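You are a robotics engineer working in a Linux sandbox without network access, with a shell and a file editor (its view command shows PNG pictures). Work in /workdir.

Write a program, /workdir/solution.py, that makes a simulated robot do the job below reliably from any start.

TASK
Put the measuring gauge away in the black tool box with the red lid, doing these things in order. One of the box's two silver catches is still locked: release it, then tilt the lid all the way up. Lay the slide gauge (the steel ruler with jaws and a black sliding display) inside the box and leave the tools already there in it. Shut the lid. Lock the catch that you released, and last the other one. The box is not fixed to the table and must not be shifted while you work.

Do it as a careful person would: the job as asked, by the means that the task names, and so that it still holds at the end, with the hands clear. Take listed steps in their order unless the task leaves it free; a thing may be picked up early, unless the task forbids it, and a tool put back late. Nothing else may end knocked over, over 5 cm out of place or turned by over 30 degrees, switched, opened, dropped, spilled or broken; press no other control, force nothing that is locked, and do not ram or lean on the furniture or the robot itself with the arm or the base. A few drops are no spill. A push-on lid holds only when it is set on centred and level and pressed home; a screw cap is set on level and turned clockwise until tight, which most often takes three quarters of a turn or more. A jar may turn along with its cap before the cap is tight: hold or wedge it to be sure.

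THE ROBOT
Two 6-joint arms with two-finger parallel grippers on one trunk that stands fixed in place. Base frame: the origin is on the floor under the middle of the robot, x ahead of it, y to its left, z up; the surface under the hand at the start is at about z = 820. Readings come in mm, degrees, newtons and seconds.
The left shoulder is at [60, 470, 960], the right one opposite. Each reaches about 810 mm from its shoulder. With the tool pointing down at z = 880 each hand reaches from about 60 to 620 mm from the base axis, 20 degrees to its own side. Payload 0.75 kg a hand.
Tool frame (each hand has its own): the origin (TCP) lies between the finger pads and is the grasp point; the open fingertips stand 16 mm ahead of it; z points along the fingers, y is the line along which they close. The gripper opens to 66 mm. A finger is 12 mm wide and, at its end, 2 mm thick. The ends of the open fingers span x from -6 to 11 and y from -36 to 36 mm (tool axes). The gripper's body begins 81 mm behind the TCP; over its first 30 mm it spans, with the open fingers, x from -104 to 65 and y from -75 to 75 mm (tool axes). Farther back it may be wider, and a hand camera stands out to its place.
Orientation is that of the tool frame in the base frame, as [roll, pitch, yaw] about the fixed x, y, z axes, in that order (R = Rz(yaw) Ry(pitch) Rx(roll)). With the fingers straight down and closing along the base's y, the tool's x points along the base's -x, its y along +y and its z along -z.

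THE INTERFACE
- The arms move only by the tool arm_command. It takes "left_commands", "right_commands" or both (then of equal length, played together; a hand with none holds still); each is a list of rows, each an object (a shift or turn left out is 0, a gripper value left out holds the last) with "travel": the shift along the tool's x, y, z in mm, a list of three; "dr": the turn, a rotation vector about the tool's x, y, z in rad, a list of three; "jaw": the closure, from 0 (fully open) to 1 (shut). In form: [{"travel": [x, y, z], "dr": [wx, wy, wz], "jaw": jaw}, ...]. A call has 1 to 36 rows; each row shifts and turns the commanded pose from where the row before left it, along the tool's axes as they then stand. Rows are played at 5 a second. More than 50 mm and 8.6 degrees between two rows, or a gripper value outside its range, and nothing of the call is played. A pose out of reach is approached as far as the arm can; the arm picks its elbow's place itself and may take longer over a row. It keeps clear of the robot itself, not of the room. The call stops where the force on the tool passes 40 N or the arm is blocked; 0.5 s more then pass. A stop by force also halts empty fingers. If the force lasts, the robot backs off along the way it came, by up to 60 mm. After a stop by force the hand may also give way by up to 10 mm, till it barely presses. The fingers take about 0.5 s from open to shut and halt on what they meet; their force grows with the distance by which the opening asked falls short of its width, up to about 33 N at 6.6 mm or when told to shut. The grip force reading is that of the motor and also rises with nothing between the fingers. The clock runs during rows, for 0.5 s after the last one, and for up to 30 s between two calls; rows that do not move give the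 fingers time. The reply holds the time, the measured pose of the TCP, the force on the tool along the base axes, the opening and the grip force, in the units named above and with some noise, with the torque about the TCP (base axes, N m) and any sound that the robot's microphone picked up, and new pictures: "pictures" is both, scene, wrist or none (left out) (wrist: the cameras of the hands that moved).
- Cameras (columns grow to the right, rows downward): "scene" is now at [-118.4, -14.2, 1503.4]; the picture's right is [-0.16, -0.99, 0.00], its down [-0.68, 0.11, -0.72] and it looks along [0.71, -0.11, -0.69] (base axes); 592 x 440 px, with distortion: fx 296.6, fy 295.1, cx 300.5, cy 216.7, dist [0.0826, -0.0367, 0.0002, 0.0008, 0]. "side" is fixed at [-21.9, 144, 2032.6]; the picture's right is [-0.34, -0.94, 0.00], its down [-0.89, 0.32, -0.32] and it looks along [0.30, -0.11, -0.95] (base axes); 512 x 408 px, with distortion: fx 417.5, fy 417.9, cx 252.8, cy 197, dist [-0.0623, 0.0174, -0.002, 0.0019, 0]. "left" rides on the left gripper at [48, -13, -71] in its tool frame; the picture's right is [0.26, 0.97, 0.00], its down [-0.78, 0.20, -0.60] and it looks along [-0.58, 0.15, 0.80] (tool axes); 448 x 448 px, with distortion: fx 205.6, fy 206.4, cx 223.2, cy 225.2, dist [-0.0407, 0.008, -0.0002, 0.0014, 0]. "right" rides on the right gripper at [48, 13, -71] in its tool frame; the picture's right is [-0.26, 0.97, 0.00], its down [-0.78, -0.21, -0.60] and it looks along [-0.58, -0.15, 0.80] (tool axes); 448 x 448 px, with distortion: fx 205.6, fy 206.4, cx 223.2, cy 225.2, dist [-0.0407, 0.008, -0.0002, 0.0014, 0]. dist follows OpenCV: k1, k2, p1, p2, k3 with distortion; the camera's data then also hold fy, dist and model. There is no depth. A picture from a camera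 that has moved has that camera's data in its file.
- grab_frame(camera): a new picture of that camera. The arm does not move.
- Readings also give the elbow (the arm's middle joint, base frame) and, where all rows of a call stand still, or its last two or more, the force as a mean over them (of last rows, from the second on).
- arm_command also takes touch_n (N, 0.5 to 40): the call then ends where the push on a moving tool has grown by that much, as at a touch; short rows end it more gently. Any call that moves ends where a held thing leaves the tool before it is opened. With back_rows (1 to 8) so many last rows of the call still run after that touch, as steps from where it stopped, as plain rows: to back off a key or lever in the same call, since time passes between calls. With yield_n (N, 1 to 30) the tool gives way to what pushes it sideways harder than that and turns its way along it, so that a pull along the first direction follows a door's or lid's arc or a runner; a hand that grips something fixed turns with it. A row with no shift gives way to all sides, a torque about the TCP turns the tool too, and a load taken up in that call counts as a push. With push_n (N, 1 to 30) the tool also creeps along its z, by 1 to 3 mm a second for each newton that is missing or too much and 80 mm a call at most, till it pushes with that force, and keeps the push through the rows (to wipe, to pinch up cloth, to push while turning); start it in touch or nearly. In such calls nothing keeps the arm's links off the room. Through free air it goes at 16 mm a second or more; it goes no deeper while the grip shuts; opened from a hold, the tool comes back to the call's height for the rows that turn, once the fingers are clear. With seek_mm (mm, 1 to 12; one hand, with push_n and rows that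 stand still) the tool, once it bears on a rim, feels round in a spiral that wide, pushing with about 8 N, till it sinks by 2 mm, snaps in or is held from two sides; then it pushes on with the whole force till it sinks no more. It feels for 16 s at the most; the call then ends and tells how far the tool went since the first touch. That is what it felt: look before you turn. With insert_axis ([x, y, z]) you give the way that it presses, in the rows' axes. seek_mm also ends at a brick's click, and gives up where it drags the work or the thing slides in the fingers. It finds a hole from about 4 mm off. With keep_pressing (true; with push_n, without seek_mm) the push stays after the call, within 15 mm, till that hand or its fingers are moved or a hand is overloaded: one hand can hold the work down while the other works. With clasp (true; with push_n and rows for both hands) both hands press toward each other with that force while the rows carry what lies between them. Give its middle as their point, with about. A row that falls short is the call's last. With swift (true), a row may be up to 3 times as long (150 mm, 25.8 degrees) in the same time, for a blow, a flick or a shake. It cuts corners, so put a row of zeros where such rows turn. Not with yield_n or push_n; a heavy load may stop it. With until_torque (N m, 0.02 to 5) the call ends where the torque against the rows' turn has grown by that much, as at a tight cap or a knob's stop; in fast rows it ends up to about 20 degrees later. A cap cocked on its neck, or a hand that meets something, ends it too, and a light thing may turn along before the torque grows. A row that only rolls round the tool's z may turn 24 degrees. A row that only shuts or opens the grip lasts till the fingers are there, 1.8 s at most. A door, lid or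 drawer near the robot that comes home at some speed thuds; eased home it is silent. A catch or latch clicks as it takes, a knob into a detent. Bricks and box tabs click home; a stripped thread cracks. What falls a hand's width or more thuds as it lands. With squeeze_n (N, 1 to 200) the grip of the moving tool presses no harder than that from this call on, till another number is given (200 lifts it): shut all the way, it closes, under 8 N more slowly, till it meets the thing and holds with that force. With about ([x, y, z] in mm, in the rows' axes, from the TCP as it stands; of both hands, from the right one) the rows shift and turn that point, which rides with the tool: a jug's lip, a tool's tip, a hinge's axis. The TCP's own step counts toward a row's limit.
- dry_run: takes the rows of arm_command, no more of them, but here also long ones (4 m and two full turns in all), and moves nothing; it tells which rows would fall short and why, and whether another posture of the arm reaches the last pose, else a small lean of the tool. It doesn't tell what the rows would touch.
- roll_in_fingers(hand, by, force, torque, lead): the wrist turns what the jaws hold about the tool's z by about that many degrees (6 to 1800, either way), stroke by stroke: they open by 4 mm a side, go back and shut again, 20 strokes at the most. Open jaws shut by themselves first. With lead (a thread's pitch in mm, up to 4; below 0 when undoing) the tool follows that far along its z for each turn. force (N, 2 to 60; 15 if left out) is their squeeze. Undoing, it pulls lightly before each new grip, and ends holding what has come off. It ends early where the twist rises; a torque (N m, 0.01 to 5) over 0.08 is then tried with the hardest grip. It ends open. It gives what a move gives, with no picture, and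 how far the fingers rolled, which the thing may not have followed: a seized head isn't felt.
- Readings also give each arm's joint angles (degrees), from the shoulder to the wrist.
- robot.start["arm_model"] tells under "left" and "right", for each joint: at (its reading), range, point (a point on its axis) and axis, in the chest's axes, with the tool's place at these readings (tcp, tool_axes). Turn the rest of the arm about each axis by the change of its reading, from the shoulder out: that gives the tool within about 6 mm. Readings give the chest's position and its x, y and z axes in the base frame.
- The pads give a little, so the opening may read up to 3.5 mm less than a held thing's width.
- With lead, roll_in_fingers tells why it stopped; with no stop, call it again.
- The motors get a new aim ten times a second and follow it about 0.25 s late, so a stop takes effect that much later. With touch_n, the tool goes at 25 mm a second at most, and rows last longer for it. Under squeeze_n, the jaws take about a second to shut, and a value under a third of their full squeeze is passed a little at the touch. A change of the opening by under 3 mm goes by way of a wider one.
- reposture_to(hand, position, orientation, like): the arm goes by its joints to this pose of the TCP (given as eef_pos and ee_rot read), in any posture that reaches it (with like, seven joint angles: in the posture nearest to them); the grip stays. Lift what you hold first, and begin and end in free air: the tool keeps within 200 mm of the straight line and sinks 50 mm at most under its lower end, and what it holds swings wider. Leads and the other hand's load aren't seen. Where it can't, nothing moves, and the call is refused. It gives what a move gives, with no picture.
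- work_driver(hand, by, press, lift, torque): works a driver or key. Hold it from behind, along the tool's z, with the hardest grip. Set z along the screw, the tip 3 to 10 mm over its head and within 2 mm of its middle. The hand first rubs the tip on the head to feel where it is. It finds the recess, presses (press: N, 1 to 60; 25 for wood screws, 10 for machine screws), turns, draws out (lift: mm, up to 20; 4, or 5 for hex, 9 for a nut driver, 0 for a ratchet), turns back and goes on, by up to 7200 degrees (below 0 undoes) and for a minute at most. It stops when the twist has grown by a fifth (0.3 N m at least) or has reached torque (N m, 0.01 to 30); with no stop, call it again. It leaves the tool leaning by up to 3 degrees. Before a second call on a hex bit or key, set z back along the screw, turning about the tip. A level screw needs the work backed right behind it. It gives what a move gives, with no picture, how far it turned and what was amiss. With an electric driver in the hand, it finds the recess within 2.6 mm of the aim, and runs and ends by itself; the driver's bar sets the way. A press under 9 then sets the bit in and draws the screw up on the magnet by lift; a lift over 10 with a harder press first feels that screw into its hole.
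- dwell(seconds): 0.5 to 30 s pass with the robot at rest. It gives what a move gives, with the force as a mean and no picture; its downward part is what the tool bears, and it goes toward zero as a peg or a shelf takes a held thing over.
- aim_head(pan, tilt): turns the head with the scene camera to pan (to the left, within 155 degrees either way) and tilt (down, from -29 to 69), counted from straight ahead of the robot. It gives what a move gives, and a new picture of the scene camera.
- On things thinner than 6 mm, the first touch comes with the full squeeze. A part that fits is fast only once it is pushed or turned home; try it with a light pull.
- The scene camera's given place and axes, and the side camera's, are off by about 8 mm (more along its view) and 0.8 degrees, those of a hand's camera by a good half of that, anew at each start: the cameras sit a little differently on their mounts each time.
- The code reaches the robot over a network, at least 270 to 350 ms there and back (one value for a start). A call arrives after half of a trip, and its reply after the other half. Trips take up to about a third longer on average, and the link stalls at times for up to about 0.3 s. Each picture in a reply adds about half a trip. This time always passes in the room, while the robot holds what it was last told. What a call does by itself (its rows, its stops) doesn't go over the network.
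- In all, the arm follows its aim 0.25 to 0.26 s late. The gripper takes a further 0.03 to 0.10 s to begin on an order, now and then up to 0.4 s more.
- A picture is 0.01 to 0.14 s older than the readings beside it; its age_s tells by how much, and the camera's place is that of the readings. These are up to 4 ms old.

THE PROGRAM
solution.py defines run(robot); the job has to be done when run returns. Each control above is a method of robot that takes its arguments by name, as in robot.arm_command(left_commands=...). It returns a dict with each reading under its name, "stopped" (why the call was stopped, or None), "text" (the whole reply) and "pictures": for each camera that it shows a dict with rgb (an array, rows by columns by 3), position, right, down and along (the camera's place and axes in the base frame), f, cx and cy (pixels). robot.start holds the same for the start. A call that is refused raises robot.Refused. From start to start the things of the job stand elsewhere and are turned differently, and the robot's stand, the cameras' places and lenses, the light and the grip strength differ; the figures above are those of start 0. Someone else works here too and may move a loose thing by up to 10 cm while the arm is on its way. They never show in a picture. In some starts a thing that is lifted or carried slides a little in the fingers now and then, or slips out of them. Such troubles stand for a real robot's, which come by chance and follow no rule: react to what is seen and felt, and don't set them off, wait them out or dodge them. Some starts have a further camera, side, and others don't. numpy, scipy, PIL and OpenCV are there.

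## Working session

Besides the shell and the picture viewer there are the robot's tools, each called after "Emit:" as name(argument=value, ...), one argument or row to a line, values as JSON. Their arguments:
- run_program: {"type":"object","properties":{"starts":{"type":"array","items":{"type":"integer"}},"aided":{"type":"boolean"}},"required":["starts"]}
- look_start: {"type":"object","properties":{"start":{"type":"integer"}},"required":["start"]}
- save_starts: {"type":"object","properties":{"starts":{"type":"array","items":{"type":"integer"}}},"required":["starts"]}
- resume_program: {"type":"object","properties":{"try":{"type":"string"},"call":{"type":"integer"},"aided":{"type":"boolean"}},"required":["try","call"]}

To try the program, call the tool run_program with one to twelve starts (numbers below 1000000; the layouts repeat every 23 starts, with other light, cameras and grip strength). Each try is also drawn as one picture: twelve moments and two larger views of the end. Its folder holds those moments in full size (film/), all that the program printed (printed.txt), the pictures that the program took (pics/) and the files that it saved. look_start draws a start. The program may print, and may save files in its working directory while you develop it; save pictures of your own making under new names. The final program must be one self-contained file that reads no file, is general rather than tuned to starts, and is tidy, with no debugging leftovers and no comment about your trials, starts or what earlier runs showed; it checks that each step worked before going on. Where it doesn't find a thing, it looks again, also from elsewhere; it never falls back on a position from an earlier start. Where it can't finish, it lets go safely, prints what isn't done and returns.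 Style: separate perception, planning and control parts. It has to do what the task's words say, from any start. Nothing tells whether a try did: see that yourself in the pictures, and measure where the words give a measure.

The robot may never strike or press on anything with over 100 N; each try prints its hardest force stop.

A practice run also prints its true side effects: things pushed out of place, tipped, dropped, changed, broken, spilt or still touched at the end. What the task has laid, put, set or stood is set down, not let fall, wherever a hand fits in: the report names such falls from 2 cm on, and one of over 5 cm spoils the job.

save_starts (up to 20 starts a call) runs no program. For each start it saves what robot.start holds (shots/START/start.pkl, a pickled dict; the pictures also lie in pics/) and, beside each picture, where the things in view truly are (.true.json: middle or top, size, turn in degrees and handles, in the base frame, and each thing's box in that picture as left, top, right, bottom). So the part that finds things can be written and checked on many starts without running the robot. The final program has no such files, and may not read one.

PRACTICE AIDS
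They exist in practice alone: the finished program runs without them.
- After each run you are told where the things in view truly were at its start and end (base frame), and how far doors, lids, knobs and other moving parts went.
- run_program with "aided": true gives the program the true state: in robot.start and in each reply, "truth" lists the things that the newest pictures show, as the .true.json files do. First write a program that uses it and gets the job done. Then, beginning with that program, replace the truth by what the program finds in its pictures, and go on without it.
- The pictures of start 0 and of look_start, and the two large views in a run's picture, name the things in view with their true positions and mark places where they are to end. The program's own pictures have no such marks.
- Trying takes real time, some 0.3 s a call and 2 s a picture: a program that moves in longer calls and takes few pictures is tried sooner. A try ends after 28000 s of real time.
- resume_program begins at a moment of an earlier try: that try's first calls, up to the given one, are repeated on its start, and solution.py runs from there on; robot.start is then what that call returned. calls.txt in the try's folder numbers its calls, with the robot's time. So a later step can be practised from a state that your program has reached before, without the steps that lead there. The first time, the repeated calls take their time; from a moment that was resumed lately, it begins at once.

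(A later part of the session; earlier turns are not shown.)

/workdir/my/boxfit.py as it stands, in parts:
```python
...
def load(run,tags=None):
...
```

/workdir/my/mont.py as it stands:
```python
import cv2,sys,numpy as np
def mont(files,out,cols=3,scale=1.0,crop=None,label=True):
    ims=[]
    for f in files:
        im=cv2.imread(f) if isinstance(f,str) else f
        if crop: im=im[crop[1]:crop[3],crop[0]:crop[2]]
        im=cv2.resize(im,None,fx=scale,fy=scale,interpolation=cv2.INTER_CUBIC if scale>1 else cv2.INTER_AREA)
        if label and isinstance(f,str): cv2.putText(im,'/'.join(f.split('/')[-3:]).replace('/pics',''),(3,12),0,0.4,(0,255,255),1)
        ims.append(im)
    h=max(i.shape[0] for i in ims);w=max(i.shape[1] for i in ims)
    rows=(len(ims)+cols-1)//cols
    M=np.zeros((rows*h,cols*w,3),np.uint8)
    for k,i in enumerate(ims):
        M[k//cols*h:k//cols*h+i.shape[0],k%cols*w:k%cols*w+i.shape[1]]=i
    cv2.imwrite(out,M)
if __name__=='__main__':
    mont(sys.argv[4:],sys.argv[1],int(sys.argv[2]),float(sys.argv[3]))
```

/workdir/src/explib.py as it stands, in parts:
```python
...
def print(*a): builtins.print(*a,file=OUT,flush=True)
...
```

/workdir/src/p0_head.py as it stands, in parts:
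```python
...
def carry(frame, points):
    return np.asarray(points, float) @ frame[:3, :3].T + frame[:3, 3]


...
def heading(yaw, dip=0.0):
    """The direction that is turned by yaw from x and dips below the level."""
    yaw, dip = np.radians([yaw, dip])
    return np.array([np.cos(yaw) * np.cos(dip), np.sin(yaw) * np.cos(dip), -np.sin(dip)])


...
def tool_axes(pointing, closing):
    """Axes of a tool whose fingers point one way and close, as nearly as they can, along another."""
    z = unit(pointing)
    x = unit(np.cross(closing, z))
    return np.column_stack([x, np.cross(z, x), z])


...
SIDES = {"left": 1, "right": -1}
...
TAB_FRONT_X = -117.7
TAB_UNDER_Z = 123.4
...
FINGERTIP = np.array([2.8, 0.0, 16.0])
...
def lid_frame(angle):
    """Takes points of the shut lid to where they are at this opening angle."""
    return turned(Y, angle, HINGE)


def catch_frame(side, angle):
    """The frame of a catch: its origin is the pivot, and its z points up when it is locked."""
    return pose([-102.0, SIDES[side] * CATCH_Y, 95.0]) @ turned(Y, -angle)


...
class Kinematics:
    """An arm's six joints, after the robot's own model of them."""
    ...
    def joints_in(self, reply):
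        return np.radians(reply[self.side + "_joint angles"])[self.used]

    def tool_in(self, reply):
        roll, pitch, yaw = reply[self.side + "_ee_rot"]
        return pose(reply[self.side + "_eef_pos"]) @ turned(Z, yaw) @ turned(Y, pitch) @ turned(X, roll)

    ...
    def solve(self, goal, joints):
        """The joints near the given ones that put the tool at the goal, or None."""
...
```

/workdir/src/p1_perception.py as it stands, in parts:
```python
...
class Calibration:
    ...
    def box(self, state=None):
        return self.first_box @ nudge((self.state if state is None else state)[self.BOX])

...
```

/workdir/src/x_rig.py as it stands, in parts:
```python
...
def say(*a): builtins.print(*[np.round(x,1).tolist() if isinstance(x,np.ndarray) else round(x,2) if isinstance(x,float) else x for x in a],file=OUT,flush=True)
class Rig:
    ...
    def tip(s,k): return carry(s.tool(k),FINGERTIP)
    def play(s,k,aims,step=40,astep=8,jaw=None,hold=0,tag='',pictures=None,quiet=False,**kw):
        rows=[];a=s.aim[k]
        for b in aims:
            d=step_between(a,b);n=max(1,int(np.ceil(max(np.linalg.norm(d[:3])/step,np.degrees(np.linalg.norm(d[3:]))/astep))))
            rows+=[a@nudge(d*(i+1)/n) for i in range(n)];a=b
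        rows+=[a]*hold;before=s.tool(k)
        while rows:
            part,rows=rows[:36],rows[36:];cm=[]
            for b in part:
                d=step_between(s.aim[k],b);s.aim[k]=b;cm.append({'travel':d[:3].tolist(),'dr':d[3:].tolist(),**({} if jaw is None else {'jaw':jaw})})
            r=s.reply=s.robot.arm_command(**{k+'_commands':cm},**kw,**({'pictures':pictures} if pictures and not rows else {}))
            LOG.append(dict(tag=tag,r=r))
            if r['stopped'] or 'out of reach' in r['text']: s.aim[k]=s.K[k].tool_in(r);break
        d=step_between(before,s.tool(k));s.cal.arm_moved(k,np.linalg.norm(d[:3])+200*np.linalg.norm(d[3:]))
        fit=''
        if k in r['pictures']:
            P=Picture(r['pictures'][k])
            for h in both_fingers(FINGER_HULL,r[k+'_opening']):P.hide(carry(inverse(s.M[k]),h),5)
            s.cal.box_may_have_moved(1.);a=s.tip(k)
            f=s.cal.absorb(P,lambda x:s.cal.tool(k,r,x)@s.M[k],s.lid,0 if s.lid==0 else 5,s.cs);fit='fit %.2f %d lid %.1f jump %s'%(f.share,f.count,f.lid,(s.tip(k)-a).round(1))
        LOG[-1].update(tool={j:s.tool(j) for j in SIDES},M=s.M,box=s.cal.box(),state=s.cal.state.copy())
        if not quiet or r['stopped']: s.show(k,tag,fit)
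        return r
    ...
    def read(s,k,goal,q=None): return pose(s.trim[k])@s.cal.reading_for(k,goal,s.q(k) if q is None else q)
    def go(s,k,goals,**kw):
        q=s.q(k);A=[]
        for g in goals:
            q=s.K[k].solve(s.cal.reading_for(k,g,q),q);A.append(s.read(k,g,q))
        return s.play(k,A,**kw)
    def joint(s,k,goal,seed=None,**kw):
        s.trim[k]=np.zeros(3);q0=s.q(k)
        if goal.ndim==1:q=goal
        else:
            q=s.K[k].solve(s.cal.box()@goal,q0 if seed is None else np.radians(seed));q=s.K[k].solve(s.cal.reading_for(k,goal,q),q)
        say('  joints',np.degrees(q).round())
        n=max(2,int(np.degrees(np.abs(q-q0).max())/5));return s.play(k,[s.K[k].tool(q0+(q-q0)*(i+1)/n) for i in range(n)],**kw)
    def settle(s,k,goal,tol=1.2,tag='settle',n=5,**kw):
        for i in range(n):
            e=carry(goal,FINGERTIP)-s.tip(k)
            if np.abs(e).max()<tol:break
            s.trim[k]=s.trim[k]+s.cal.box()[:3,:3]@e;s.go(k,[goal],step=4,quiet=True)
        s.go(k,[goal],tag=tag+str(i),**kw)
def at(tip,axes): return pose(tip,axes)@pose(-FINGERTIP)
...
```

View /workdir/my/a.png

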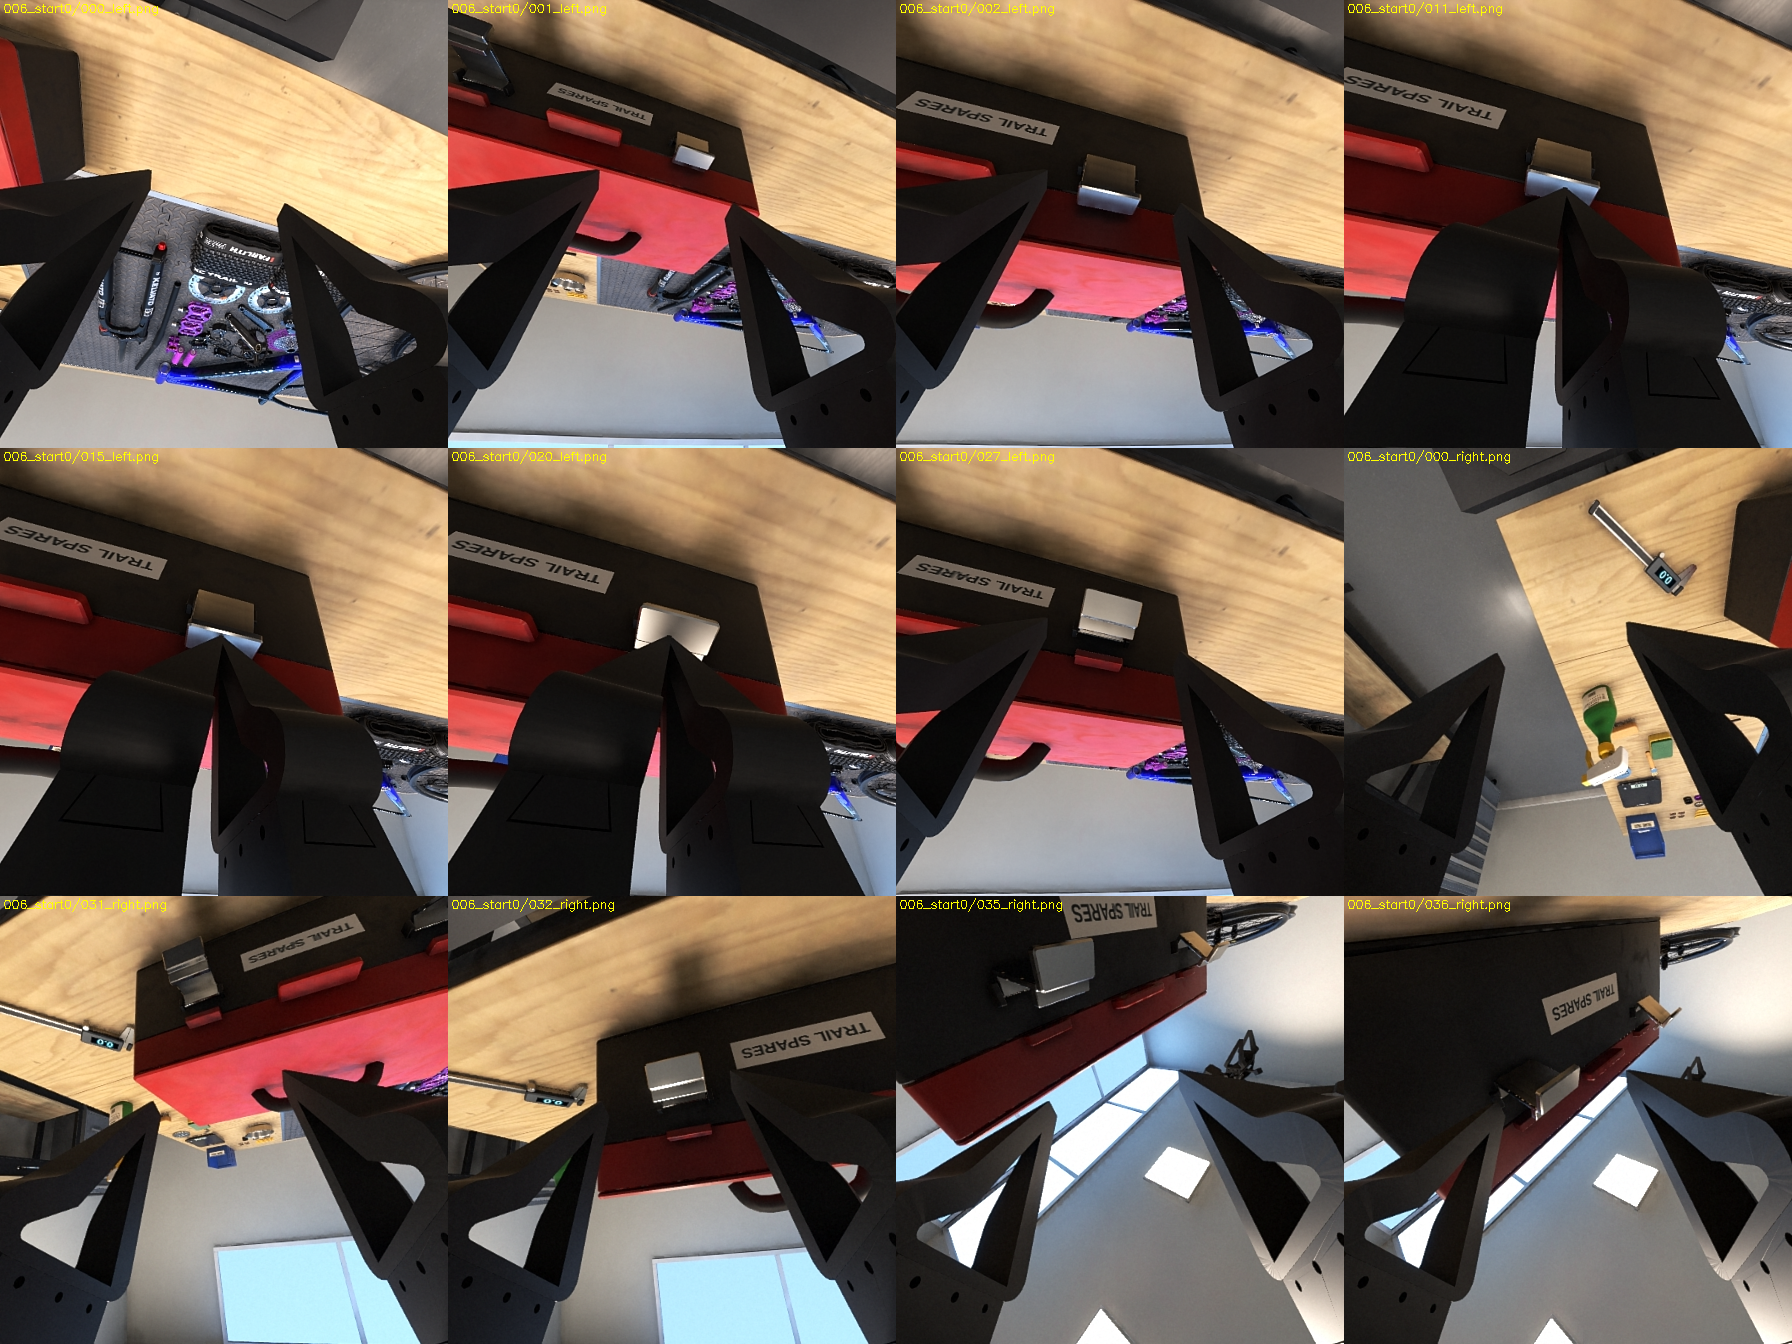

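```bash
cd /workdir && sed -i "s/LOG.append(dict(tag=tag,r=r))/LOG.append(dict(tag=tag,r=r,k=k,aim=dict(s.aim),rows=part))/" src/x_rig.py && cat > src/e5.py <<'EOF'
def follow(g,k,goals,tag,gain=0.6,pics=(),**kw):
    for i,G in enumerate(goals):
        g.go(k,[G],tag=tag,pictures='both' if i in pics else None,**{'step':5,**kw})
        e=carry(G,FINGERTIP)-g.tip(k);say('      err',-e)
        g.trim[k]=np.clip(g.trim[k]+gain*g.cal.box()[:3,:3]@e,-14,14)
def release(g,k):
    R=tool_axes(heading(0,70),Y);y=SIDES[k]*110
    g.go(k,[at([-121,y,152],R)],jaw=1,hold=2,step=5)
    g.settle(k,at([-120,y,144],R),pictures='wrist',n=3)
    follow(g,k,[at(carry(catch_frame(k,a),[-18,0,44+a/35]),R) for a in range(0,71,10)],'rel',pics=(4,7))
    g.go(k,[at([-175,y,125],R),at([-175,y,170],R)],step=10,pictures='wrist',hold=2)
def experiment(g):
    k='left';R=tool_axes(heading(0,70),Y)
    g.joint(k,at([-170,80,250],R),hold=2,pictures='wrist',tag='view')
    g.go(k,[at([-140,110,175],R)],hold=2,pictures='wrist',tag='view',step=20)
    release(g,k)
    g.go(k,[at([-170,110,250],R)],jaw=0);g.joint(k,g.K[k].rest)
    k='right'
    g.joint(k,at([-170,-80,250],R),hold=2,pictures='wrist',tag='view')
    L=tool_axes(heading(25,20),heading(115))
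    g.joint(k,at([-185,-125,150],L),hold=2,pictures='wrist',tag='view')
    g.go(k,[at([-175,-120,72],L)],hold=2,pictures='wrist',tag='view',step=15)
    g.go(k,[at([-160,-113,68],L)],jaw=1,step=5);g.settle(k,at([-160,-113,68],L),n=2)
    follow(g,k,[at([-141,-107,68],L)],'under',pics=(0,))
    follow(g,k,[at(carry(catch_frame(k,a),[-27,0,41])+[8,3,-12],L) for a in [70,60,50,40,30,20,14,8,4,0,-3,-6]],'lock',pics=(3,6,9,11))
    g.go(k,[at([-150,-120,110],L),at([-175,-120,140],L)],step=8,pictures='wrist')
    g.joint(k,at([-160,-110,190],R),hold=2,pictures='wrist',tag='view',jaw=0)
    release(g,k)
    g.joint(k,at([-170,-25,160],L),hold=2,pictures='wrist',tag='view',jaw=0)
    g.go(k,[at([-140,-15,104],L)],jaw=1,step=10);g.settle(k,at([-135,-13,102],L),n=2,pictures='wrist')
    follow(g,k,[at([-115,-3,102],L),at([-105,0,102],L)],'under',pics=(1,))
    edge=np.array([TAB_FRONT_X,0,TAB_UNDER_Z])
    follow(g,k,[at(carry(lid_frame(a),edge)+[12.7,0,-16],L) for a in [0,2,4,8,12,20,15,10,20,30]],'lid')
    g.lid=30
    follow(g,k,[at(carry(lid_frame(a),edge+[12.7,0,-8]),L) for a in [35,40,35,45,55,50,60,65,60,70,75,70,80,85,80,90,95,100,105]],'lid',pics=(0,),step=10)
    g.lid=105
    g.go(k,[at([20,-30,330],L)],pictures='both',hold=2)
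    D=tool_axes(heading(60,70),X*-1)
    g.joint(k,at([-20,-80,220],D),hold=2,pictures='both',tag='view',jaw=0)
    g.go(k,[at([-20,0,160],D)],pictures='both',hold=2)
EOF
cat src/p0_head.py src/p1_perception.py src/x_rig.py src/e5.py > solution.py
```

```text
(no output)
```

Emit:
run_program(
  starts=[0],
  aided=true,
)

```text
start 0: the program ran to its end; ended at 181 s after 92 calls; force stops 0; side effects: none; picture: runs/007_start0/film.png
truly, at the start (base frame, mm): left catch middle [276.0, 130.0, 938.0], turned to 0.1 degrees (shut 0.0, open 70.0); tool box lid middle [388.0, 20.0, 978.0], turned to -0.0 degrees (shut 0.0, open 105.0); slide gauge middle [306.0, -325.0, 826.0], turned -143.0 degrees; right catch middle [262.0, -90.0, 912.0], turned to 70.0 degrees (shut 0.0, open 70.0); spray bottle trigger middle [630.0, -519.0, 1000.0], turned to -0.0 degrees (shut 0.0, open 20.0); sliding jaw middle [366.0, -302.0, 828.0], slid to 0.0 (shut 0.0, open 125.0); spray bottle middle [620.0, -490.0, 932.0], turned 110.0 degrees; folded tyre middle [598.0, 598.0, 857.0], turned -91.0 degrees
truly, at the end (base frame, mm): left catch middle [269.0, 129.0, 912.0], turned to 70.0 degrees (shut 0.0, open 70.0); tool box lid middle [564.0, 24.0, 1031.0], turned to 105.0 degrees (shut 0.0, open 105.0); slide gauge middle [306.0, -325.0, 826.0], turned -143.0 degrees; tool box top [399.0, 21.0, 824.0], turned -89.0 degrees; right catch middle [272.0, -91.0, 912.0], turned to 70.0 degrees (shut 0.0, open 70.0); tool box middle [398.0, 21.0, 882.0], turned -89.0 degrees; torque wrench middle [459.0, 30.0, 840.0], turned -89.0 degrees; insulating tape middle [421.0, -109.0, 833.0], turned -89.0 degrees; grip paste tin middle [351.0, -125.0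, 837.0], turned -89.0 degrees; tape measure middle [356.0, 170.0, 857.0], turned -89.0 degrees; sliding jaw middle [366.0, -302.0, 828.0], slid to 0.0 (shut 0.0, open 125.0); folded tyre middle [598.0, 598.0, 857.0], turned -91.0 degrees; thru axle middle [660.0, 333.0, 864.0], turned -41.0 degrees
truly, parts that move: left catch turns from 0 (shut) to 70 (open) degrees: 0.1 at the start, 0.1 to 70 on the way, 70 at the end; tool box lid turns from 0 (shut) to 105 (open) degrees: -0 at the start, -0 to 105 on the way, 105 at the end; right catch turns from 0 (shut) to 70 (open) degrees: 70 at the start, -0 to 70 on the way, 70 at the end; spray bottle trigger turns from 0 (shut) to 20 (open) degrees: -0 at the start, -0 to -0 on the way, -0 at the end; sliding jaw slides from 0 (shut) to 125 (open) mm: 0 at the start, 0 to 0 on the way, 0 at the end
```

```bash
cd /workdir && cat runs/007_start0/out.txt | awk '{ if ($1=="err") printf " E%s%s%s", $2,$3,$4; else printf "\n%s", $0}' | sed 's/, /,/g; s/tip //; s/lid -\?0.0 //'
```

```text
mount 0.87
mount 0.94
  joints [76.0,5.0,81.0,-19.0,89.0,75.0]
1 view l [-167.2,77.6,243.5] lag [1.2,-1.1,4.4] F [-3,12,-6] op65 | 0.1 70.0 -0.0 288,130 288,-90 fit 0.96 296 jump [ 3.9 -3.8 -2.1] 
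2 view l [-140.9,110.3,163.5] lag [1.6,0.5,11.1] F [3,-14,2] op65 | 0.1 70.0 -0.0 288,130 288,-90 fit 0.98 221 jump [ 0.8  0.2 -0.4] 
3  l [-121.0,110.7,153.3] lag [-0.0,-0.7,-1.3] F [-1,-1,4] op0 | 0.1 70.0 -0.0 288,130 288,-90  
7 settle2 l [-120.2,112.2,139.1] lag [0.6,-0.7,4.6] F [-3,6,-3] op0 | 6.4 70.0 -0.0 288,130 288,-90 fit 0.95 166 jump [ 0.1 -0.1 -0.3] 
8 rel l [-120.0,111.5,139.1] lag [0.3,-0.1,-0.1] F [1,-4,8] op0 | 6.4 70.0 -0.0 288,130 288,-90   E[0.0,1.5,0.1]
9 rel l [-126.9,111.3,134.0] lag [-0.2,-0.7,1.4] F [2,-5,4] op0 | 17.1 70.0 -0.0 288,130 288,-90   E[0.5,1.3,-1.5]
10 rel l [-131.7,109.9,131.5] lag [-2.4,-0.1,0.1] F [2,-3,6] op0 | 19.7 70.0 -0.0 288,130 288,-90   E[2.5,-0.1,0.8]
11 rel l [-141.2,110.3,122.8] lag [-0.3,-0.5,2.4] F [1,-8,5] op0 | 35.6 70.0 -0.0 288,130 288,-90   E[-1.2,0.3,-2.0]
12 rel l [-144.5,111.6,118.7] lag [-0.9,-1.2,1.0] F [2,-4,5] op0 | 42.5 70.0 -0.0 288,130 288,-90 fit 0.95 147 jump [0.2 0.8 0.1]  E[0.3,1.6,0.7]
13 rel l [-147.7,109.3,113.0] lag [-1.6,-0.7,-1.4] F [0,-1,7] op0 | 51.5 70.0 -0.0 288,130 288,-90   E[0.6,-0.7,2.5]
14 rel l [-149.8,110.0,104.0] lag [-2.1,-1.0,-2.1] F [0,-1,6] op0 | 63.8 70.0 -0.0 288,130 288,-90   E[0.8,0.0,1.7]
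15 rel l [-150.7,110.2,99.1] lag [-2.3,-0.5,-6.6] F [-2,-4,19] op0 | 70.0 70.0 -0.0 288,130 288,-90 fit 0.89 139 jump [0.  0.7 0.1]  E[0.7,0.2,5.3]
16  l [-176.6,111.0,150.2] lag [-0.8,-1.4,15.0] F [2,-2,-8] op0 | 70.0 70.0 -0.0 288,130 288,-90 fit 1.00 189 jump [-0.   0.  -0.2] 
17  l [-174.5,108.1,229.9] lag [2.2,1.5,15.5] F [-1,-2,-8] op65 | 70.0 70.0 -0.0 288,130 288,-90  
  joints [-0.0,-19.0,91.0,0.0,109.0,-0.0]
18  l [-89.3,451.7,316.3] lag [-4.2,0.6,3.9] F [10,-1,4] op65 | 70.0 70.0 -0.0 288,130 288,-90  
  joints [78.0,11.0,72.0,-20.0,92.0,77.0]
19 view r [-170.6,-91.2,246.0] lag [1.4,3.1,4.4] F [-2,-16,-6] op65 | 70.0 70.0 -0.0 288,130 288,-90 fit 0.93 296 jump [ 0.7 -7.7  0.4] 
  joints [99.0,2.0,133.0,-86.0,63.0,128.0]
20 view r [-182.9,-129.2,141.5] lag [-2.5,1.9,7.3] F [-3,14,-5] op65 | 70.0 70.0 -0.0 288,130 288,-90 fit 0.86 235 jump [-0.4 -1.9 -1. ] 
21 view r [-172.8,-119.1,73.8] lag [-1.9,-1.4,-1.6] F [-1,3,6] op65 | 70.0 70.0 -0.0 288,130 288,-90 fit 0.93 196 jump [ 0.3 -0.5  0.1] 
22  r [-158.4,-117.6,67.0] lag [-1.6,4.4,1.0] F [-1,-10,5] op0 | 70.0 70.0 -0.0 288,130 288,-90  
24 settle1 r [-159.2,-112.6,68.3] lag [-2.3,4.0,0.7] F [2,-11,5] op0 | 70.0 70.0 -0.0 288,130 288,-90  
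25 under r [-142.6,-107.0,66.0] lag [0.3,4.2,2.6] F [-5,-12,5] op0 | 70.0 70.0 -0.0 288,130 288,-90 fit 0.88 184 jump [ 0.2 -0.3 -0.4]  E[-1.6,-0.0,-2.0]
26 lock r [-142.3,-106.5,65.7] lag [0.0,4.0,8.2] F [-4,-8,-3] op0 | 70.0 69.9 -0.0 288,130 288,-90   E[-0.6,0.5,-5.9]
27 lock r [-143.0,-106.8,70.3] lag [-0.2,3.9,15.5] F [-3,-2,-11] op0 | 70.0 64.2 -0.0 288,130 288,-90   E[-0.0,0.2,-9.8]
28 lock r [-142.4,-107.5,87.7] lag [-0.6,4.2,12.5] F [-2,0,-11] op0 | 70.0 45.6 -0.0 288,130 288,-90   E[0.4,-0.5,-0.9]
29 lock r [-140.8,-107.8,95.4] lag [-0.9,5.1,13.5] F [-2,-2,-10] op0 | 70.0 36.7 -0.0 288,130 288,-90 fit 0.84 194 jump [-0.3  0.4 -0.2]  E[0.2,-0.8,-1.7]
30 lock r [-137.2,-107.8,105.8] lag [-1.2,5.3,12.2] F [-1,0,-10] op0 | 70.0 24.7 -0.0 288,130 288,-90   E[0.6,-0.8,0.8]
31 lock r [-132.9,-106.3,111.1] lag [-1.5,4.2,13.7] F [-2,-2,-10] op0 | 70.0 16.6 -0.0 288,130 288,-90   E[0.5,0.7,-1.2]
32 lock r [-130.0,-106.8,115.7] lag [-1.1,4.1,13.7] F [-2,-2,-9] op0 | 70.0 10.7 -0.0 288,130 288,-90 fit 0.72 134 jump [ 0.3 -0.2  0. ]  E[0.1,0.2,-0.5]
33 lock r [-127.4,-106.8,120.3] lag [-0.4,4.2,13.1] F [-1,-1,-10] op0 | 70.0 0.1 -0.0 288,130 288,-90  ['heard: click'] E[-0.9,0.2,0.5]
34 lock r [-124.6,-106.4,121.9] lag [-0.0,3.6,13.3] F [-1,-1,-9] op0 | 70.0 0.1 -0.0 288,130 288,-90   E[-0.8,0.6,-0.1]
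35 lock r [-123.7,-106.3,122.3] lag [2.1,3.0,15.0] F [-6,-1,-10] op0 | 70.0 -0.0 -0.0 288,130 288,-90 fit 0.66 118 jump [-0.2 -0.2  0.2]  E[-2.7,0.7,-1.7]
36 lock r [-122.5,-106.4,122.6] lag [4.9,2.9,16.4] F [-8,4,-11] op0 | 70.0 -0.0 -0.0 289,130 289,-90   E[-3.7,0.6,-2.8]
37 lock r [-121.0,-108.0,122.5] lag [4.9,3.1,17.5] F [-7,0,-12] op0 | 70.0 -0.0 -0.0 291,129 294,-91 fit 0.69 123 jump [-3.  -0.9 -0.1]  E[-4.4,-1.0,-4.1]
38  r [-169.5,-117.6,140.2] lag [-2.1,3.4,13.4] F [2,-1,-9] op0 | 70.0 0.0 -0.0 291,129 295,-91 fit 0.80 194 jump [-2.7  2.2 -0.2] 
  joints [75.0,7.0,90.0,-20.0,77.0,76.0]
39 view r [-161.8,-111.8,187.5] lag [0.7,2.6,2.4] F [-4,-14,-5] op65 | 70.0 0.0 -0.0 291,129 295,-91 fit 0.94 261 jump [-1.3  1.1 -0. ] 
40  r [-121.2,-109.1,154.2] lag [0.5,-1.1,-2.1] F [0,1,7] op0 | 70.0 0.0 -0.0 291,129 295,-91  
44 settle2 r [-121.0,-111.7,137.5] lag [1.1,-2.0,4.4] F [1,9,2] op0 | 70.0 12.6 -0.0 291,129 295,-91 fit 0.92 170 jump [-0.3  0.2 -0.3] 
45 rel r [-121.9,-112.1,136.5] lag [2.3,-1.7,0.7] F [0,13,12] op0 | 70.0 15.0 -0.0 291,129 295,-91   E[-1.9,-2.1,-2.5]
46 rel r [-126.3,-112.1,133.2] lag [0.4,-0.5,2.0] F [2,10,6] op0 | 70.0 21.6 -0.0 291,129 295,-91   E[1.2,-2.1,-2.3]
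47 rel r [-131.8,-112.6,129.0] lag [-1.6,1.1,2.9] F [4,8,4] op0 | 70.0 30.6 -0.0 291,129 295,-91   E[2.4,-2.6,-1.8]
48 rel r [-137.6,-111.7,125.2] lag [-3.0,1.8,1.8] F [2,7,4] op0 | 70.0 34.8 -0.0 291,129 295,-91   E[2.4,-1.7,0.3]
49 rel r [-144.1,-110.9,119.7] lag [-2.5,1.9,0.5] F [2,6,6] op0 | 70.0 42.2 -0.0 291,129 295,-91 fit 0.96 164 jump [ 0.2 -0.2  0.1]  E[0.7,-0.9,1.7]
50 rel r [-149.0,-109.2,113.4] lag [-1.7,1.0,-2.0] F [1,2,7] op0 | 70.0 48.0 -0.0 291,129 295,-91   E[-0.6,0.8,3.0]
51 rel r [-152.4,-109.3,104.0] lag [-0.1,0.7,-2.6] F [0,2,7] op0 | 70.0 59.8 -0.0 291,129 295,-91   E[-1.8,0.7,1.7]
52 rel r [-153.9,-109.7,95.1] lag [1.6,0.2,-3.1] F [-1,2,7] op0 | 70.0 70.0 -0.0 291,129 295,-91 fit 0.93 126 jump [-0.1 -0.5  0. ]  E[-2.6,0.3,1.3]
53  r [-172.8,-111.1,150.9] lag [-1.8,1.6,16.2] F [0,0,-9] op0 | 70.0 70.0 -0.0 291,129 295,-91 fit 0.98 196 jump [-0.1  0.4 -0.4] 
  joints [93.0,15.0,111.0,-86.0,59.0,118.0]
54 view r [-168.8,-25.3,161.4] lag [-3.2,0.2,-0.7] F [0,3,6] op65 | 70.0 70.0 -0.0 291,129 295,-91 fit 0.82 140 jump [-2.   0.4  0.5] 
55  r [-137.5,-16.7,103.0] lag [-2.3,1.5,1.0] F [-2,-4,5] op0 | 70.0 70.0 -0.0 291,129 295,-91  
58 settle1 r [-132.8,-13.1,95.8] lag [-2.9,4.3,9.6] F [0,-8,-1] op0 | 70.0 70.0 -0.0 291,129 295,-91 fit 0.73 117 jump [ 0.6 -0.1 -0.4] 
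59 under r [-116.4,-2.5,101.5] lag [0.2,3.7,4.2] F [-3,-13,3] op0 | 70.0 70.0 -0.0 291,129 295,-91   E[-1.4,0.5,-0.5]
60 under r [-105.1,-0.8,101.0] lag [-0.4,4.9,4.4] F [-4,-13,4] op0 | 70.0 70.0 -0.0 291,129 295,-91 fit 0.62 72 jump [-0.1  0.2 -0.6]  E[-0.1,-0.8,-1.0]
61 lid r [-104.7,0.2,99.9] lag [-0.7,4.2,12.0] F [-2,-8,-3] op0 | 70.0 70.0 -0.0 291,129 295,-91   E[0.3,0.2,-7.5]
62 lid r [-104.9,-0.6,99.9] lag [-0.5,4.7,24.0] F [-2,0,-9] op0 | 70.0 70.0 -0.0 291,129 295,-91   E[-0.1,-0.6,-15.2]
63 lid r [-105.1,-0.7,105.5] lag [0.3,5.0,30.7] F [-4,-4,-12] op0 | 70.0 70.0 1.4 291,129 295,-91   E[-0.9,-0.7,-17.2]
64 lid r [-105.2,1.1,122.4] lag [2.8,3.7,29.0] F [-4,-2,-11] op0 | 70.0 70.0 5.4 291,129 295,-91   E[-2.8,1.1,-15.6]
65 lid r [-103.3,2.4,138.6] lag [5.5,1.9,27.9] F [-7,-4,-12] op0 | 70.0 70.0 9.4 291,129 295,-91   E[-3.9,2.4,-14.4]
66 lid r [-94.5,4.5,169.6] lag [8.0,-1.5,26.2] F [-8,-1,-10] op0 | 70.0 70.0 18.0 292,129 295,-91   E[-3.9,4.5,-12.7]
67 lid r [-94.8,4.1,168.1] lag [4.6,-3.6,9.8] F [-3,12,1] op0 | 70.0 70.0 17.6 292,129 295,-91   E[1.9,4.1,3.9]
68 lid r [-99.7,1.0,154.6] lag [3.9,-2.8,2.4] F [-1,4,4] op0 | 70.0 70.0 13.5 292,129 295,-91   E[1.4,1.0,9.1]
69 lid r [-94.5,-0.4,162.9] lag [8.4,-2.2,25.4] F [-6,0,-10] op0 | 70.0 70.0 16.1 294,129 297,-91   E[-3.9,-0.4,-19.4]
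70 lid r [-70.4,0.1,203.8] lag [3.4,-2.8,26.7] F [-4,2,-9] op0 | 70.0 70.0 29.2 295,129 298,-90   E[3.4,0.1,-13.0]
71 lid r [-70.6,2.4,221.4] lag [1.9,-3.5,27.6] F [0,1,-10] op0 | 70.0 70.0 32.7 295,129 298,-90 fit 0.74 154 lid 32.7 jump [-3.1  1.6  0.5]  E[-0.4,2.4,-13.6]
72 lid r [-58.1,1.2,237.5] lag [3.6,-5.3,25.6] F [0,0,-9] op0 | 70.0 70.0 38.0 295,129 298,-91   E[1.4,1.2,-12.0]
73 lid r [-65.1,-0.8,230.5] lag [-1.0,-4.1,18.1] F [4,15,-1] op0 | 70.0 70.0 35.3 295,129 298,-91   E[5.1,-0.8,-4.5]
74 lid r [-47.4,-1.3,251.7] lag [0.9,-3.2,24.9] F [-4,0,-8] op0 | 70.0 70.0 42.6 295,129 298,-91   E[0.2,-1.3,-11.4]
75 lid r [-20.0,-2.4,283.8] lag [0.5,-1.3,16.6] F [-4,-7,-7] op0 | 70.0 70.0 53.9 295,129 298,-91   E[0.5,-2.4,-3.1]
76 lid r [-31.8,1.2,275.1] lag [-2.1,-3.3,14.1] F [5,12,1] op0 | 70.0 70.0 49.8 295,129 298,-91   E[2.8,1.2,-0.5]
77 lid r [-6.5,-3.7,301.2] lag [0.0,1.0,9.4] F [-7,-13,-5] op0 | 70.0 70.0 59.5 295,129 298,-91   E[-1.0,-3.7,4.2]
78 lid r [9.5,-1.5,309.6] lag [0.5,1.0,7.2] F [-8,-15,-5] op0 | 70.0 70.0 64.3 295,129 298,-91   E[-0.9,-1.5,3.9]
79 lid r [-2.3,2.8,296.9] lag [-3.0,-2.4,8.9] F [4,9,3] op0 | 70.0 70.0 59.8 295,129 298,-91   E[3.2,2.8,-0.0]
80 lid r [25.1,-3.3,315.2] lag [0.1,2.1,6.7] F [-8,-15,-5] op0 | 70.0 70.0 68.7 295,129 298,-91   E[-1.8,-3.3,2.3]
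81 lid r [41.7,-0.7,321.2] lag [1.6,1.5,5.1] F [-9,-16,-6] op0 | 70.0 70.0 75.9 295,129 298,-91   E[-2.3,-0.7,2.4]
82 lid r [31.2,4.3,308.0] lag [-3.6,-3.1,11.0] F [6,11,4] op0 | 70.0 70.0 105.0 295,130 298,-90   E[4.3,4.3,-4.9]
83 lid r [59.3,-3.5,327.1] lag [0.3,2.2,4.9] F [-9,-16,-6] op0 | 70.0 70.0 105.0 295,130 298,-90   E[-2.3,-3.5,4.1]
84 lid r [78.1,-0.8,327.6] lag [0.7,1.6,4.7] F [-10,-16,-6] op0 | 70.0 70.0 105.0 295,130 298,-90   E[-1.3,-0.8,1.8]
85 lid r [65.7,6.3,311.7] lag [-4.0,-5.1,16.7] F [8,14,4] op0 | 70.0 70.0 105.0 295,130 298,-90   E[4.2,6.3,-11.3]
86 lid r [94.4,-2.0,332.5] lag [0.8,-0.4,6.7] F [-8,-13,-3] op0 | 70.0 70.0 105.0 295,130 298,-90   E[-3.0,-2.0,5.5]
87 lid r [114.8,-1.1,327.6] lag [0.2,-0.2,8.0] F [-13,-18,-7] op0 | 70.0 70.0 105.0 295,130 298,-90   E[-0.6,-1.1,1.0]
88 lid r [133.5,-1.4,326.1] lag [-0.2,0.9,7.0] F [-13,-19,-7] op0 | 70.0 70.0 105.0 295,130 298,-90   E[0.1,-1.4,1.4]
89 lid r [150.8,-0.5,321.2] lag [0.1,0.8,7.5] F [-14,-19,-7] op0 | 70.0 70.0 105.0 295,130 298,-90   E[-0.3,-0.5,0.0]
90  r [25.6,-23.2,318.3] lag [-6.0,-6.9,19.5] F [10,18,4] op0 | 70.0 70.0 105.0 295,130 298,-90 fit 0.95 104 lid 105.4 jump [-0.5 -0.3  0.5] 
  joints [52.0,17.0,70.0,3.0,72.0,-41.0]
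91 view r [-20.7,-79.3,216.2] lag [-1.3,0.7,2.9] F [-13,-13,-8] op65 | 70.0 70.0 105.0 295,130 298,-90 fit 0.66 135 lid 104.8 jump [-1.9  1.7 -0.5] 
92  r [-18.5,-4.8,154.4] lag [-1.8,4.5,6.1] F [-12,-20,-5] op65 | 70.0 70.0 105.0 295,130 298,-90 fit 0.71 95 lid 104.8 jump [-0.2  0.2  0.5] 
```

View /workdir/runs/007_start0/film.png

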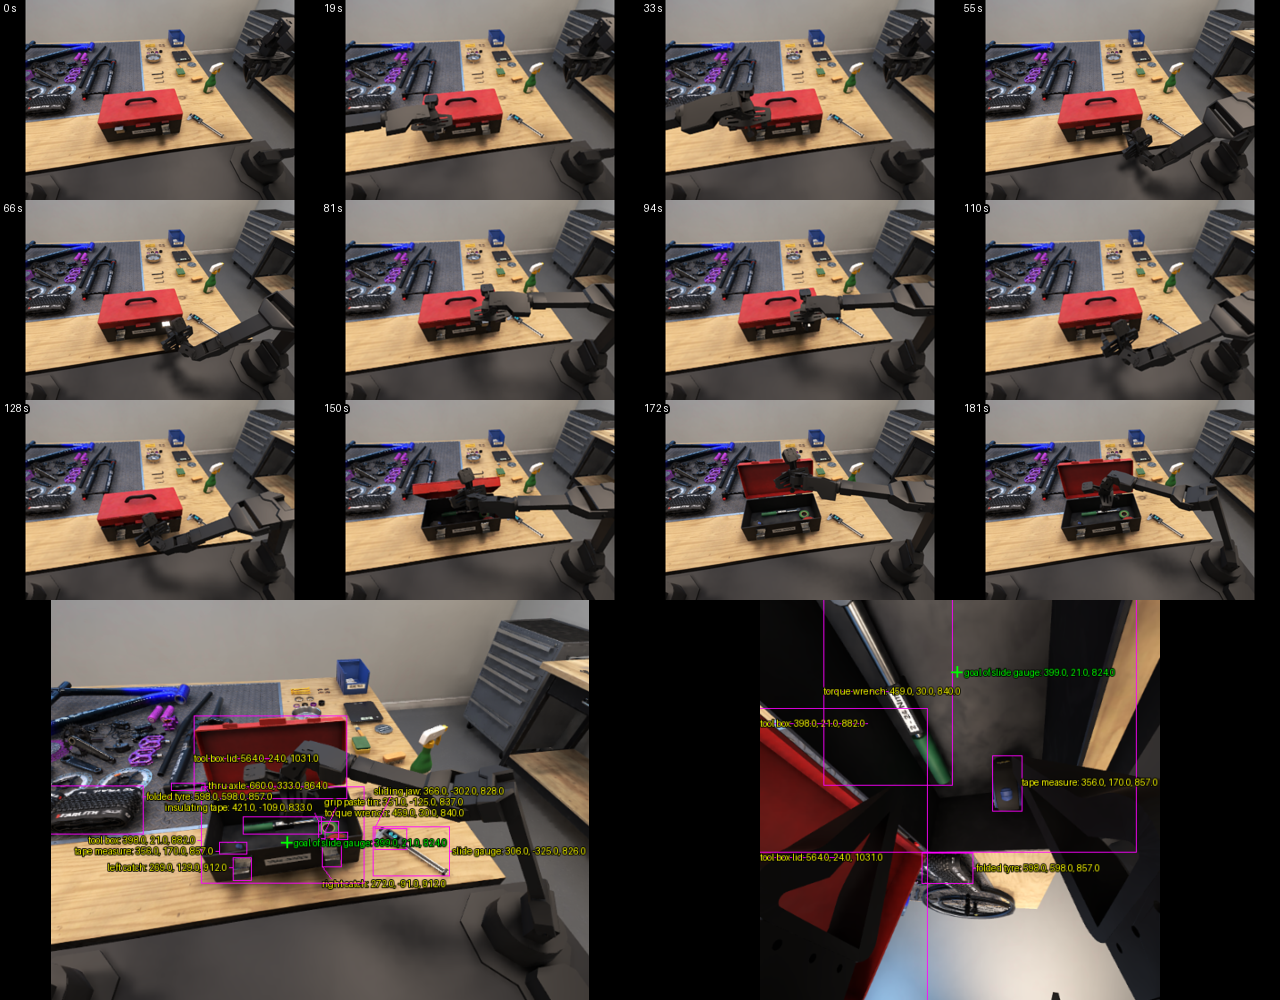

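```bash
cd /workdir && cat > my/lag.py <<'EOF'
import pickle,sys
exec(open('src/p0_head.py').read())
np.set_printoptions(linewidth=220,suppress=True,formatter={'float':lambda v:'%6.2f'%v})
L=pickle.load(open(f'runs/{sys.argv[1]}/log.pkl','rb'));r=L[0]['r'];K={k:Kinematics(r,k) for k in SIDES}
prev={k:K[k].joints_in(r) for k in SIDES}
for i,e in enumerate(L[1:],1):
    k=e['k'];r=e['r'];q=K[k].joints_in(r);q=K[k].solve(K[k].tool_in(r),q);c=K[k].solve(e['aim'][k],q)
    print(i,k[0],'e',np.degrees(c-q),'dq',np.degrees(q-prev[k]).clip(-9.9,9.9),np.degrees(q).round().astype(int));prev[k]=q
EOF
python3 my/lag.py 007_start0 | awk 'NR<=3 || (NR>=14 && NR<=34) || NR>=74'; python3 my/mont.py my/a.png 3 1.3 $(ls runs/007_start0/pics/*.png | tail -6)
```

```text
1 l e [ -0.38  -0.46  -0.30   0.55  -0.53  -0.39] dq [  9.90   9.90  -9.90  -9.90  -9.90   9.90] [ 76   6  81 -20  90  75]
2 l e [ -0.46  -1.54  -0.21   0.41  -0.32  -0.88] dq [ -4.83  -2.99   9.90  -1.09  -9.90  -1.77] [ 72   3 100 -21  73  74]
3 l e [ -0.08   0.13   0.05   0.23  -0.27  -0.13] dq [ -3.00   0.51   1.48  -0.10  -4.63  -1.90] [ 69   3 102 -21  68  72]
14 l e [  0.18   0.13   0.19   0.32  -0.38  -0.10] dq [  0.32   0.39   1.39  -0.48  -1.65   1.13] [ 73   5 109 -23  61  80]
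15 l e [ -0.09   0.53   0.45   0.86  -0.91  -0.43] dq [  0.46   0.31   0.80  -0.94  -1.05   1.29] [ 73   5 110 -24  60  81]
16 l e [ -0.11  -1.70  -0.91   0.63   0.45  -0.48] dq [  3.81  -3.44  -6.28   2.17   9.90  -1.57] [ 77   2 104 -22  72  80]
17 l e [ -0.74  -1.49  -1.25   0.72   0.28  -0.74] dq [ -0.16  -1.54  -9.90   0.89   9.90  -5.70] [ 77   0  90 -21  86  74]
18 l e [ -0.22  -0.65  -0.22   0.11   0.70   0.08] dq [ -9.90  -9.90   0.58   9.90   9.90  -9.90] [  0 -19  91   0 108   0]
19 r e [ -0.30   0.00  -0.90   0.47  -0.33  -0.14] dq [  9.90   9.90  -9.90  -9.90  -9.90   9.90] [ 78  11  73 -20  92  77]
20 r e [  0.26  -1.28  -0.17   0.04  -0.41   0.50] dq [  9.90  -8.38   9.90  -9.90  -9.90   9.90] [ 99   3 133 -86  64 128]
21 r e [  0.31  -0.04   0.36   0.10  -0.13   0.75] dq [ -2.30   9.90   1.26  -9.90  -1.21   9.90] [ 96  16 134 -97  62 146]
22 r e [  0.07  -0.00  -0.58  -0.12  -0.47   0.27] dq [ -2.84   1.35  -0.33  -2.63  -1.25   0.84] [ 93  18 134 -99  61 147]
23 r e [  0.24   0.02  -0.62   0.12  -0.44   0.05] dq [  0.09   0.29  -0.97   0.38  -0.01  -0.58] [ 93  18 133 -99  61 146]
24 r e [  0.22  -0.00  -0.54   0.08  -0.43   0.08] dq [  0.01   0.02  -0.08   0.04  -0.01  -0.04] [ 94  18 133 -99  61 146]
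25 r e [ -0.12  -0.09  -0.71   0.01  -0.29  -0.04] dq [ -3.33   0.68  -1.02  -2.97  -2.04  -0.18] [  90   19  132 -102   59  146]
26 r e [ -0.04  -1.09  -0.72   0.69  -0.38  -0.41] dq [ -0.06   0.05  -0.27   0.33  -0.16  -1.11] [  90   19  132 -101   59  145]
27 r e [  0.06  -2.19  -0.59   0.79  -0.13  -0.31] dq [  0.07  -1.13  -0.21   1.40  -0.56  -2.76] [  90   18  131 -100   58  142]
28 r e [ -0.01  -1.73  -0.61   0.39  -0.42  -0.00] dq [  0.02  -3.02  -0.28   2.07  -0.14  -3.61] [ 90  15 131 -98  58 139]
29 r e [  0.07  -1.69  -0.84   0.47  -0.33  -0.13] dq [ -0.36  -1.52  -0.10   0.77  -0.48  -1.96] [ 90  13 131 -97  58 137]
30 r e [  0.17  -1.33  -1.01   0.61  -0.16  -0.14] dq [ -0.68  -1.79  -0.30   0.67  -0.61  -2.23] [ 89  11 131 -97  57 135]
31 r e [  0.26  -1.59  -0.79   0.53   0.01  -0.02] dq [ -0.86  -0.76  -0.62   0.35  -0.81  -1.73] [ 88  11 130 -96  56 133]
32 r e [  0.20  -1.57  -0.80   0.46  -0.03  -0.02] dq [ -0.50  -0.81  -0.13   0.22  -0.43  -1.05] [ 88  10 130 -96  56 132]
33 r e [  0.07  -1.44  -0.87   0.43  -0.15   0.03] dq [ -0.47  -0.69  -0.19   0.12  -0.33  -0.95] [ 87   9 130 -96  56 131]
34 r e [ -0.02  -1.53  -0.67   0.12  -0.20   0.21] dq [ -0.52  -0.19  -0.30   0.10  -0.40  -0.59] [ 87   9 129 -96  55 130]
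74 r e [ -0.30  -2.12  -0.81   0.34  -0.38  -0.19] dq [ -2.35  -0.45  -3.94   4.12  -0.98  -7.69] [ 76  14  92 -75  47  87]
75 r e [ -0.24  -1.22  -0.55  -0.15  -0.70   0.30] dq [ -3.57  -0.07  -6.06   5.32  -1.48  -8.45] [ 72  14  86 -70  45  79]
76 r e [  0.11  -1.51   0.10  -0.14  -0.07   0.15] dq [  1.59   0.04   1.87  -2.33   0.43   3.99] [ 74  14  88 -72  46  83]
77 r e [ -0.08  -0.41  -0.70   0.09  -0.45  -0.04] dq [ -3.36  -0.09  -4.76   4.55  -1.37  -7.43] [ 70  14  83 -68  44  75]
78 r e [ -0.13  -0.24  -0.57   0.05  -0.53   0.02] dq [ -1.87   1.36  -3.50   2.38  -0.93  -3.56] [ 68  15  80 -65  44  72]
79 r e [  0.20  -1.10   0.31  -0.11  -0.06   0.25] dq [  1.60   0.09   2.34  -2.75   0.32   4.09] [ 70  15  82 -68  44  76]
80 r e [ -0.06  -0.00  -0.98   0.63  -0.30  -0.31] dq [ -3.53   0.71  -4.39   4.24  -1.60  -6.77] [ 66  16  78 -64  42  69]
81 r e [ -0.27   0.01  -0.61   0.24  -0.77   0.11] dq [ -1.79   1.97  -4.17   3.11  -0.44  -4.17] [ 65  18  73 -61  42  65]
82 r e [  0.19  -1.32   0.33   0.03  -0.01   0.31] dq [  1.39   0.03   2.38  -2.63  -0.08   3.72] [ 66  18  76 -63  42  69]
83 r e [ -0.03   0.09  -0.66  -0.02  -0.48   0.41] dq [ -3.59   1.11  -5.28   5.69  -0.99  -7.77] [ 62  19  71 -58  41  61]
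84 r e [ -0.08   0.02  -0.41  -0.32  -0.66   0.75] dq [ -1.90   2.61  -4.19   2.96  -0.65  -3.78] [ 61  22  66 -55  40  57]
85 r e [  0.12  -1.87   0.53  -0.34  -0.12   0.62] dq [  1.68   0.08   2.58  -2.88   0.07   3.91] [ 62  22  69 -58  40  61]
86 r e [ -0.20  -0.22  -0.55   0.44  -0.34  -0.28] dq [ -3.46   1.61  -6.01   5.59  -0.64  -7.29] [ 59  23  63 -52  40  54]
87 r e [ -0.19  -0.29  -0.66   0.79  -0.36  -0.54] dq [ -1.92   2.92  -3.75   2.19  -0.81  -2.83] [ 57  26  59 -50  39  51]
88 r e [ -0.03  -0.03  -0.91   0.61  -0.07  -0.34] dq [ -1.86   2.58  -3.91   2.96  -0.65  -3.55] [ 55  29  55 -47  38  47]
89 r e [ -0.05   0.02  -1.02   0.51  -0.08  -0.22] dq [ -1.54   2.97  -4.13   2.71  -0.22  -3.22] [ 53  32  51 -44  38  44]
90 r e [  0.29  -2.42   0.59  -0.16   0.04   0.27] dq [  9.90  -9.90   9.90  -9.90   3.47   9.90] [ 65  13  81 -62  41  67]
91 r e [  0.04  -0.34   0.07   0.34  -0.17   0.03] dq [ -9.90   5.18  -9.90   9.90   9.90  -9.90] [ 51  18  70   3  72 -41]
92 r e [  0.26  -0.10  -0.77   0.40  -0.11  -0.02] dq [  5.36   9.90  -9.90  -2.31  -2.65   5.77] [ 57  32  58   0  70 -35]
```

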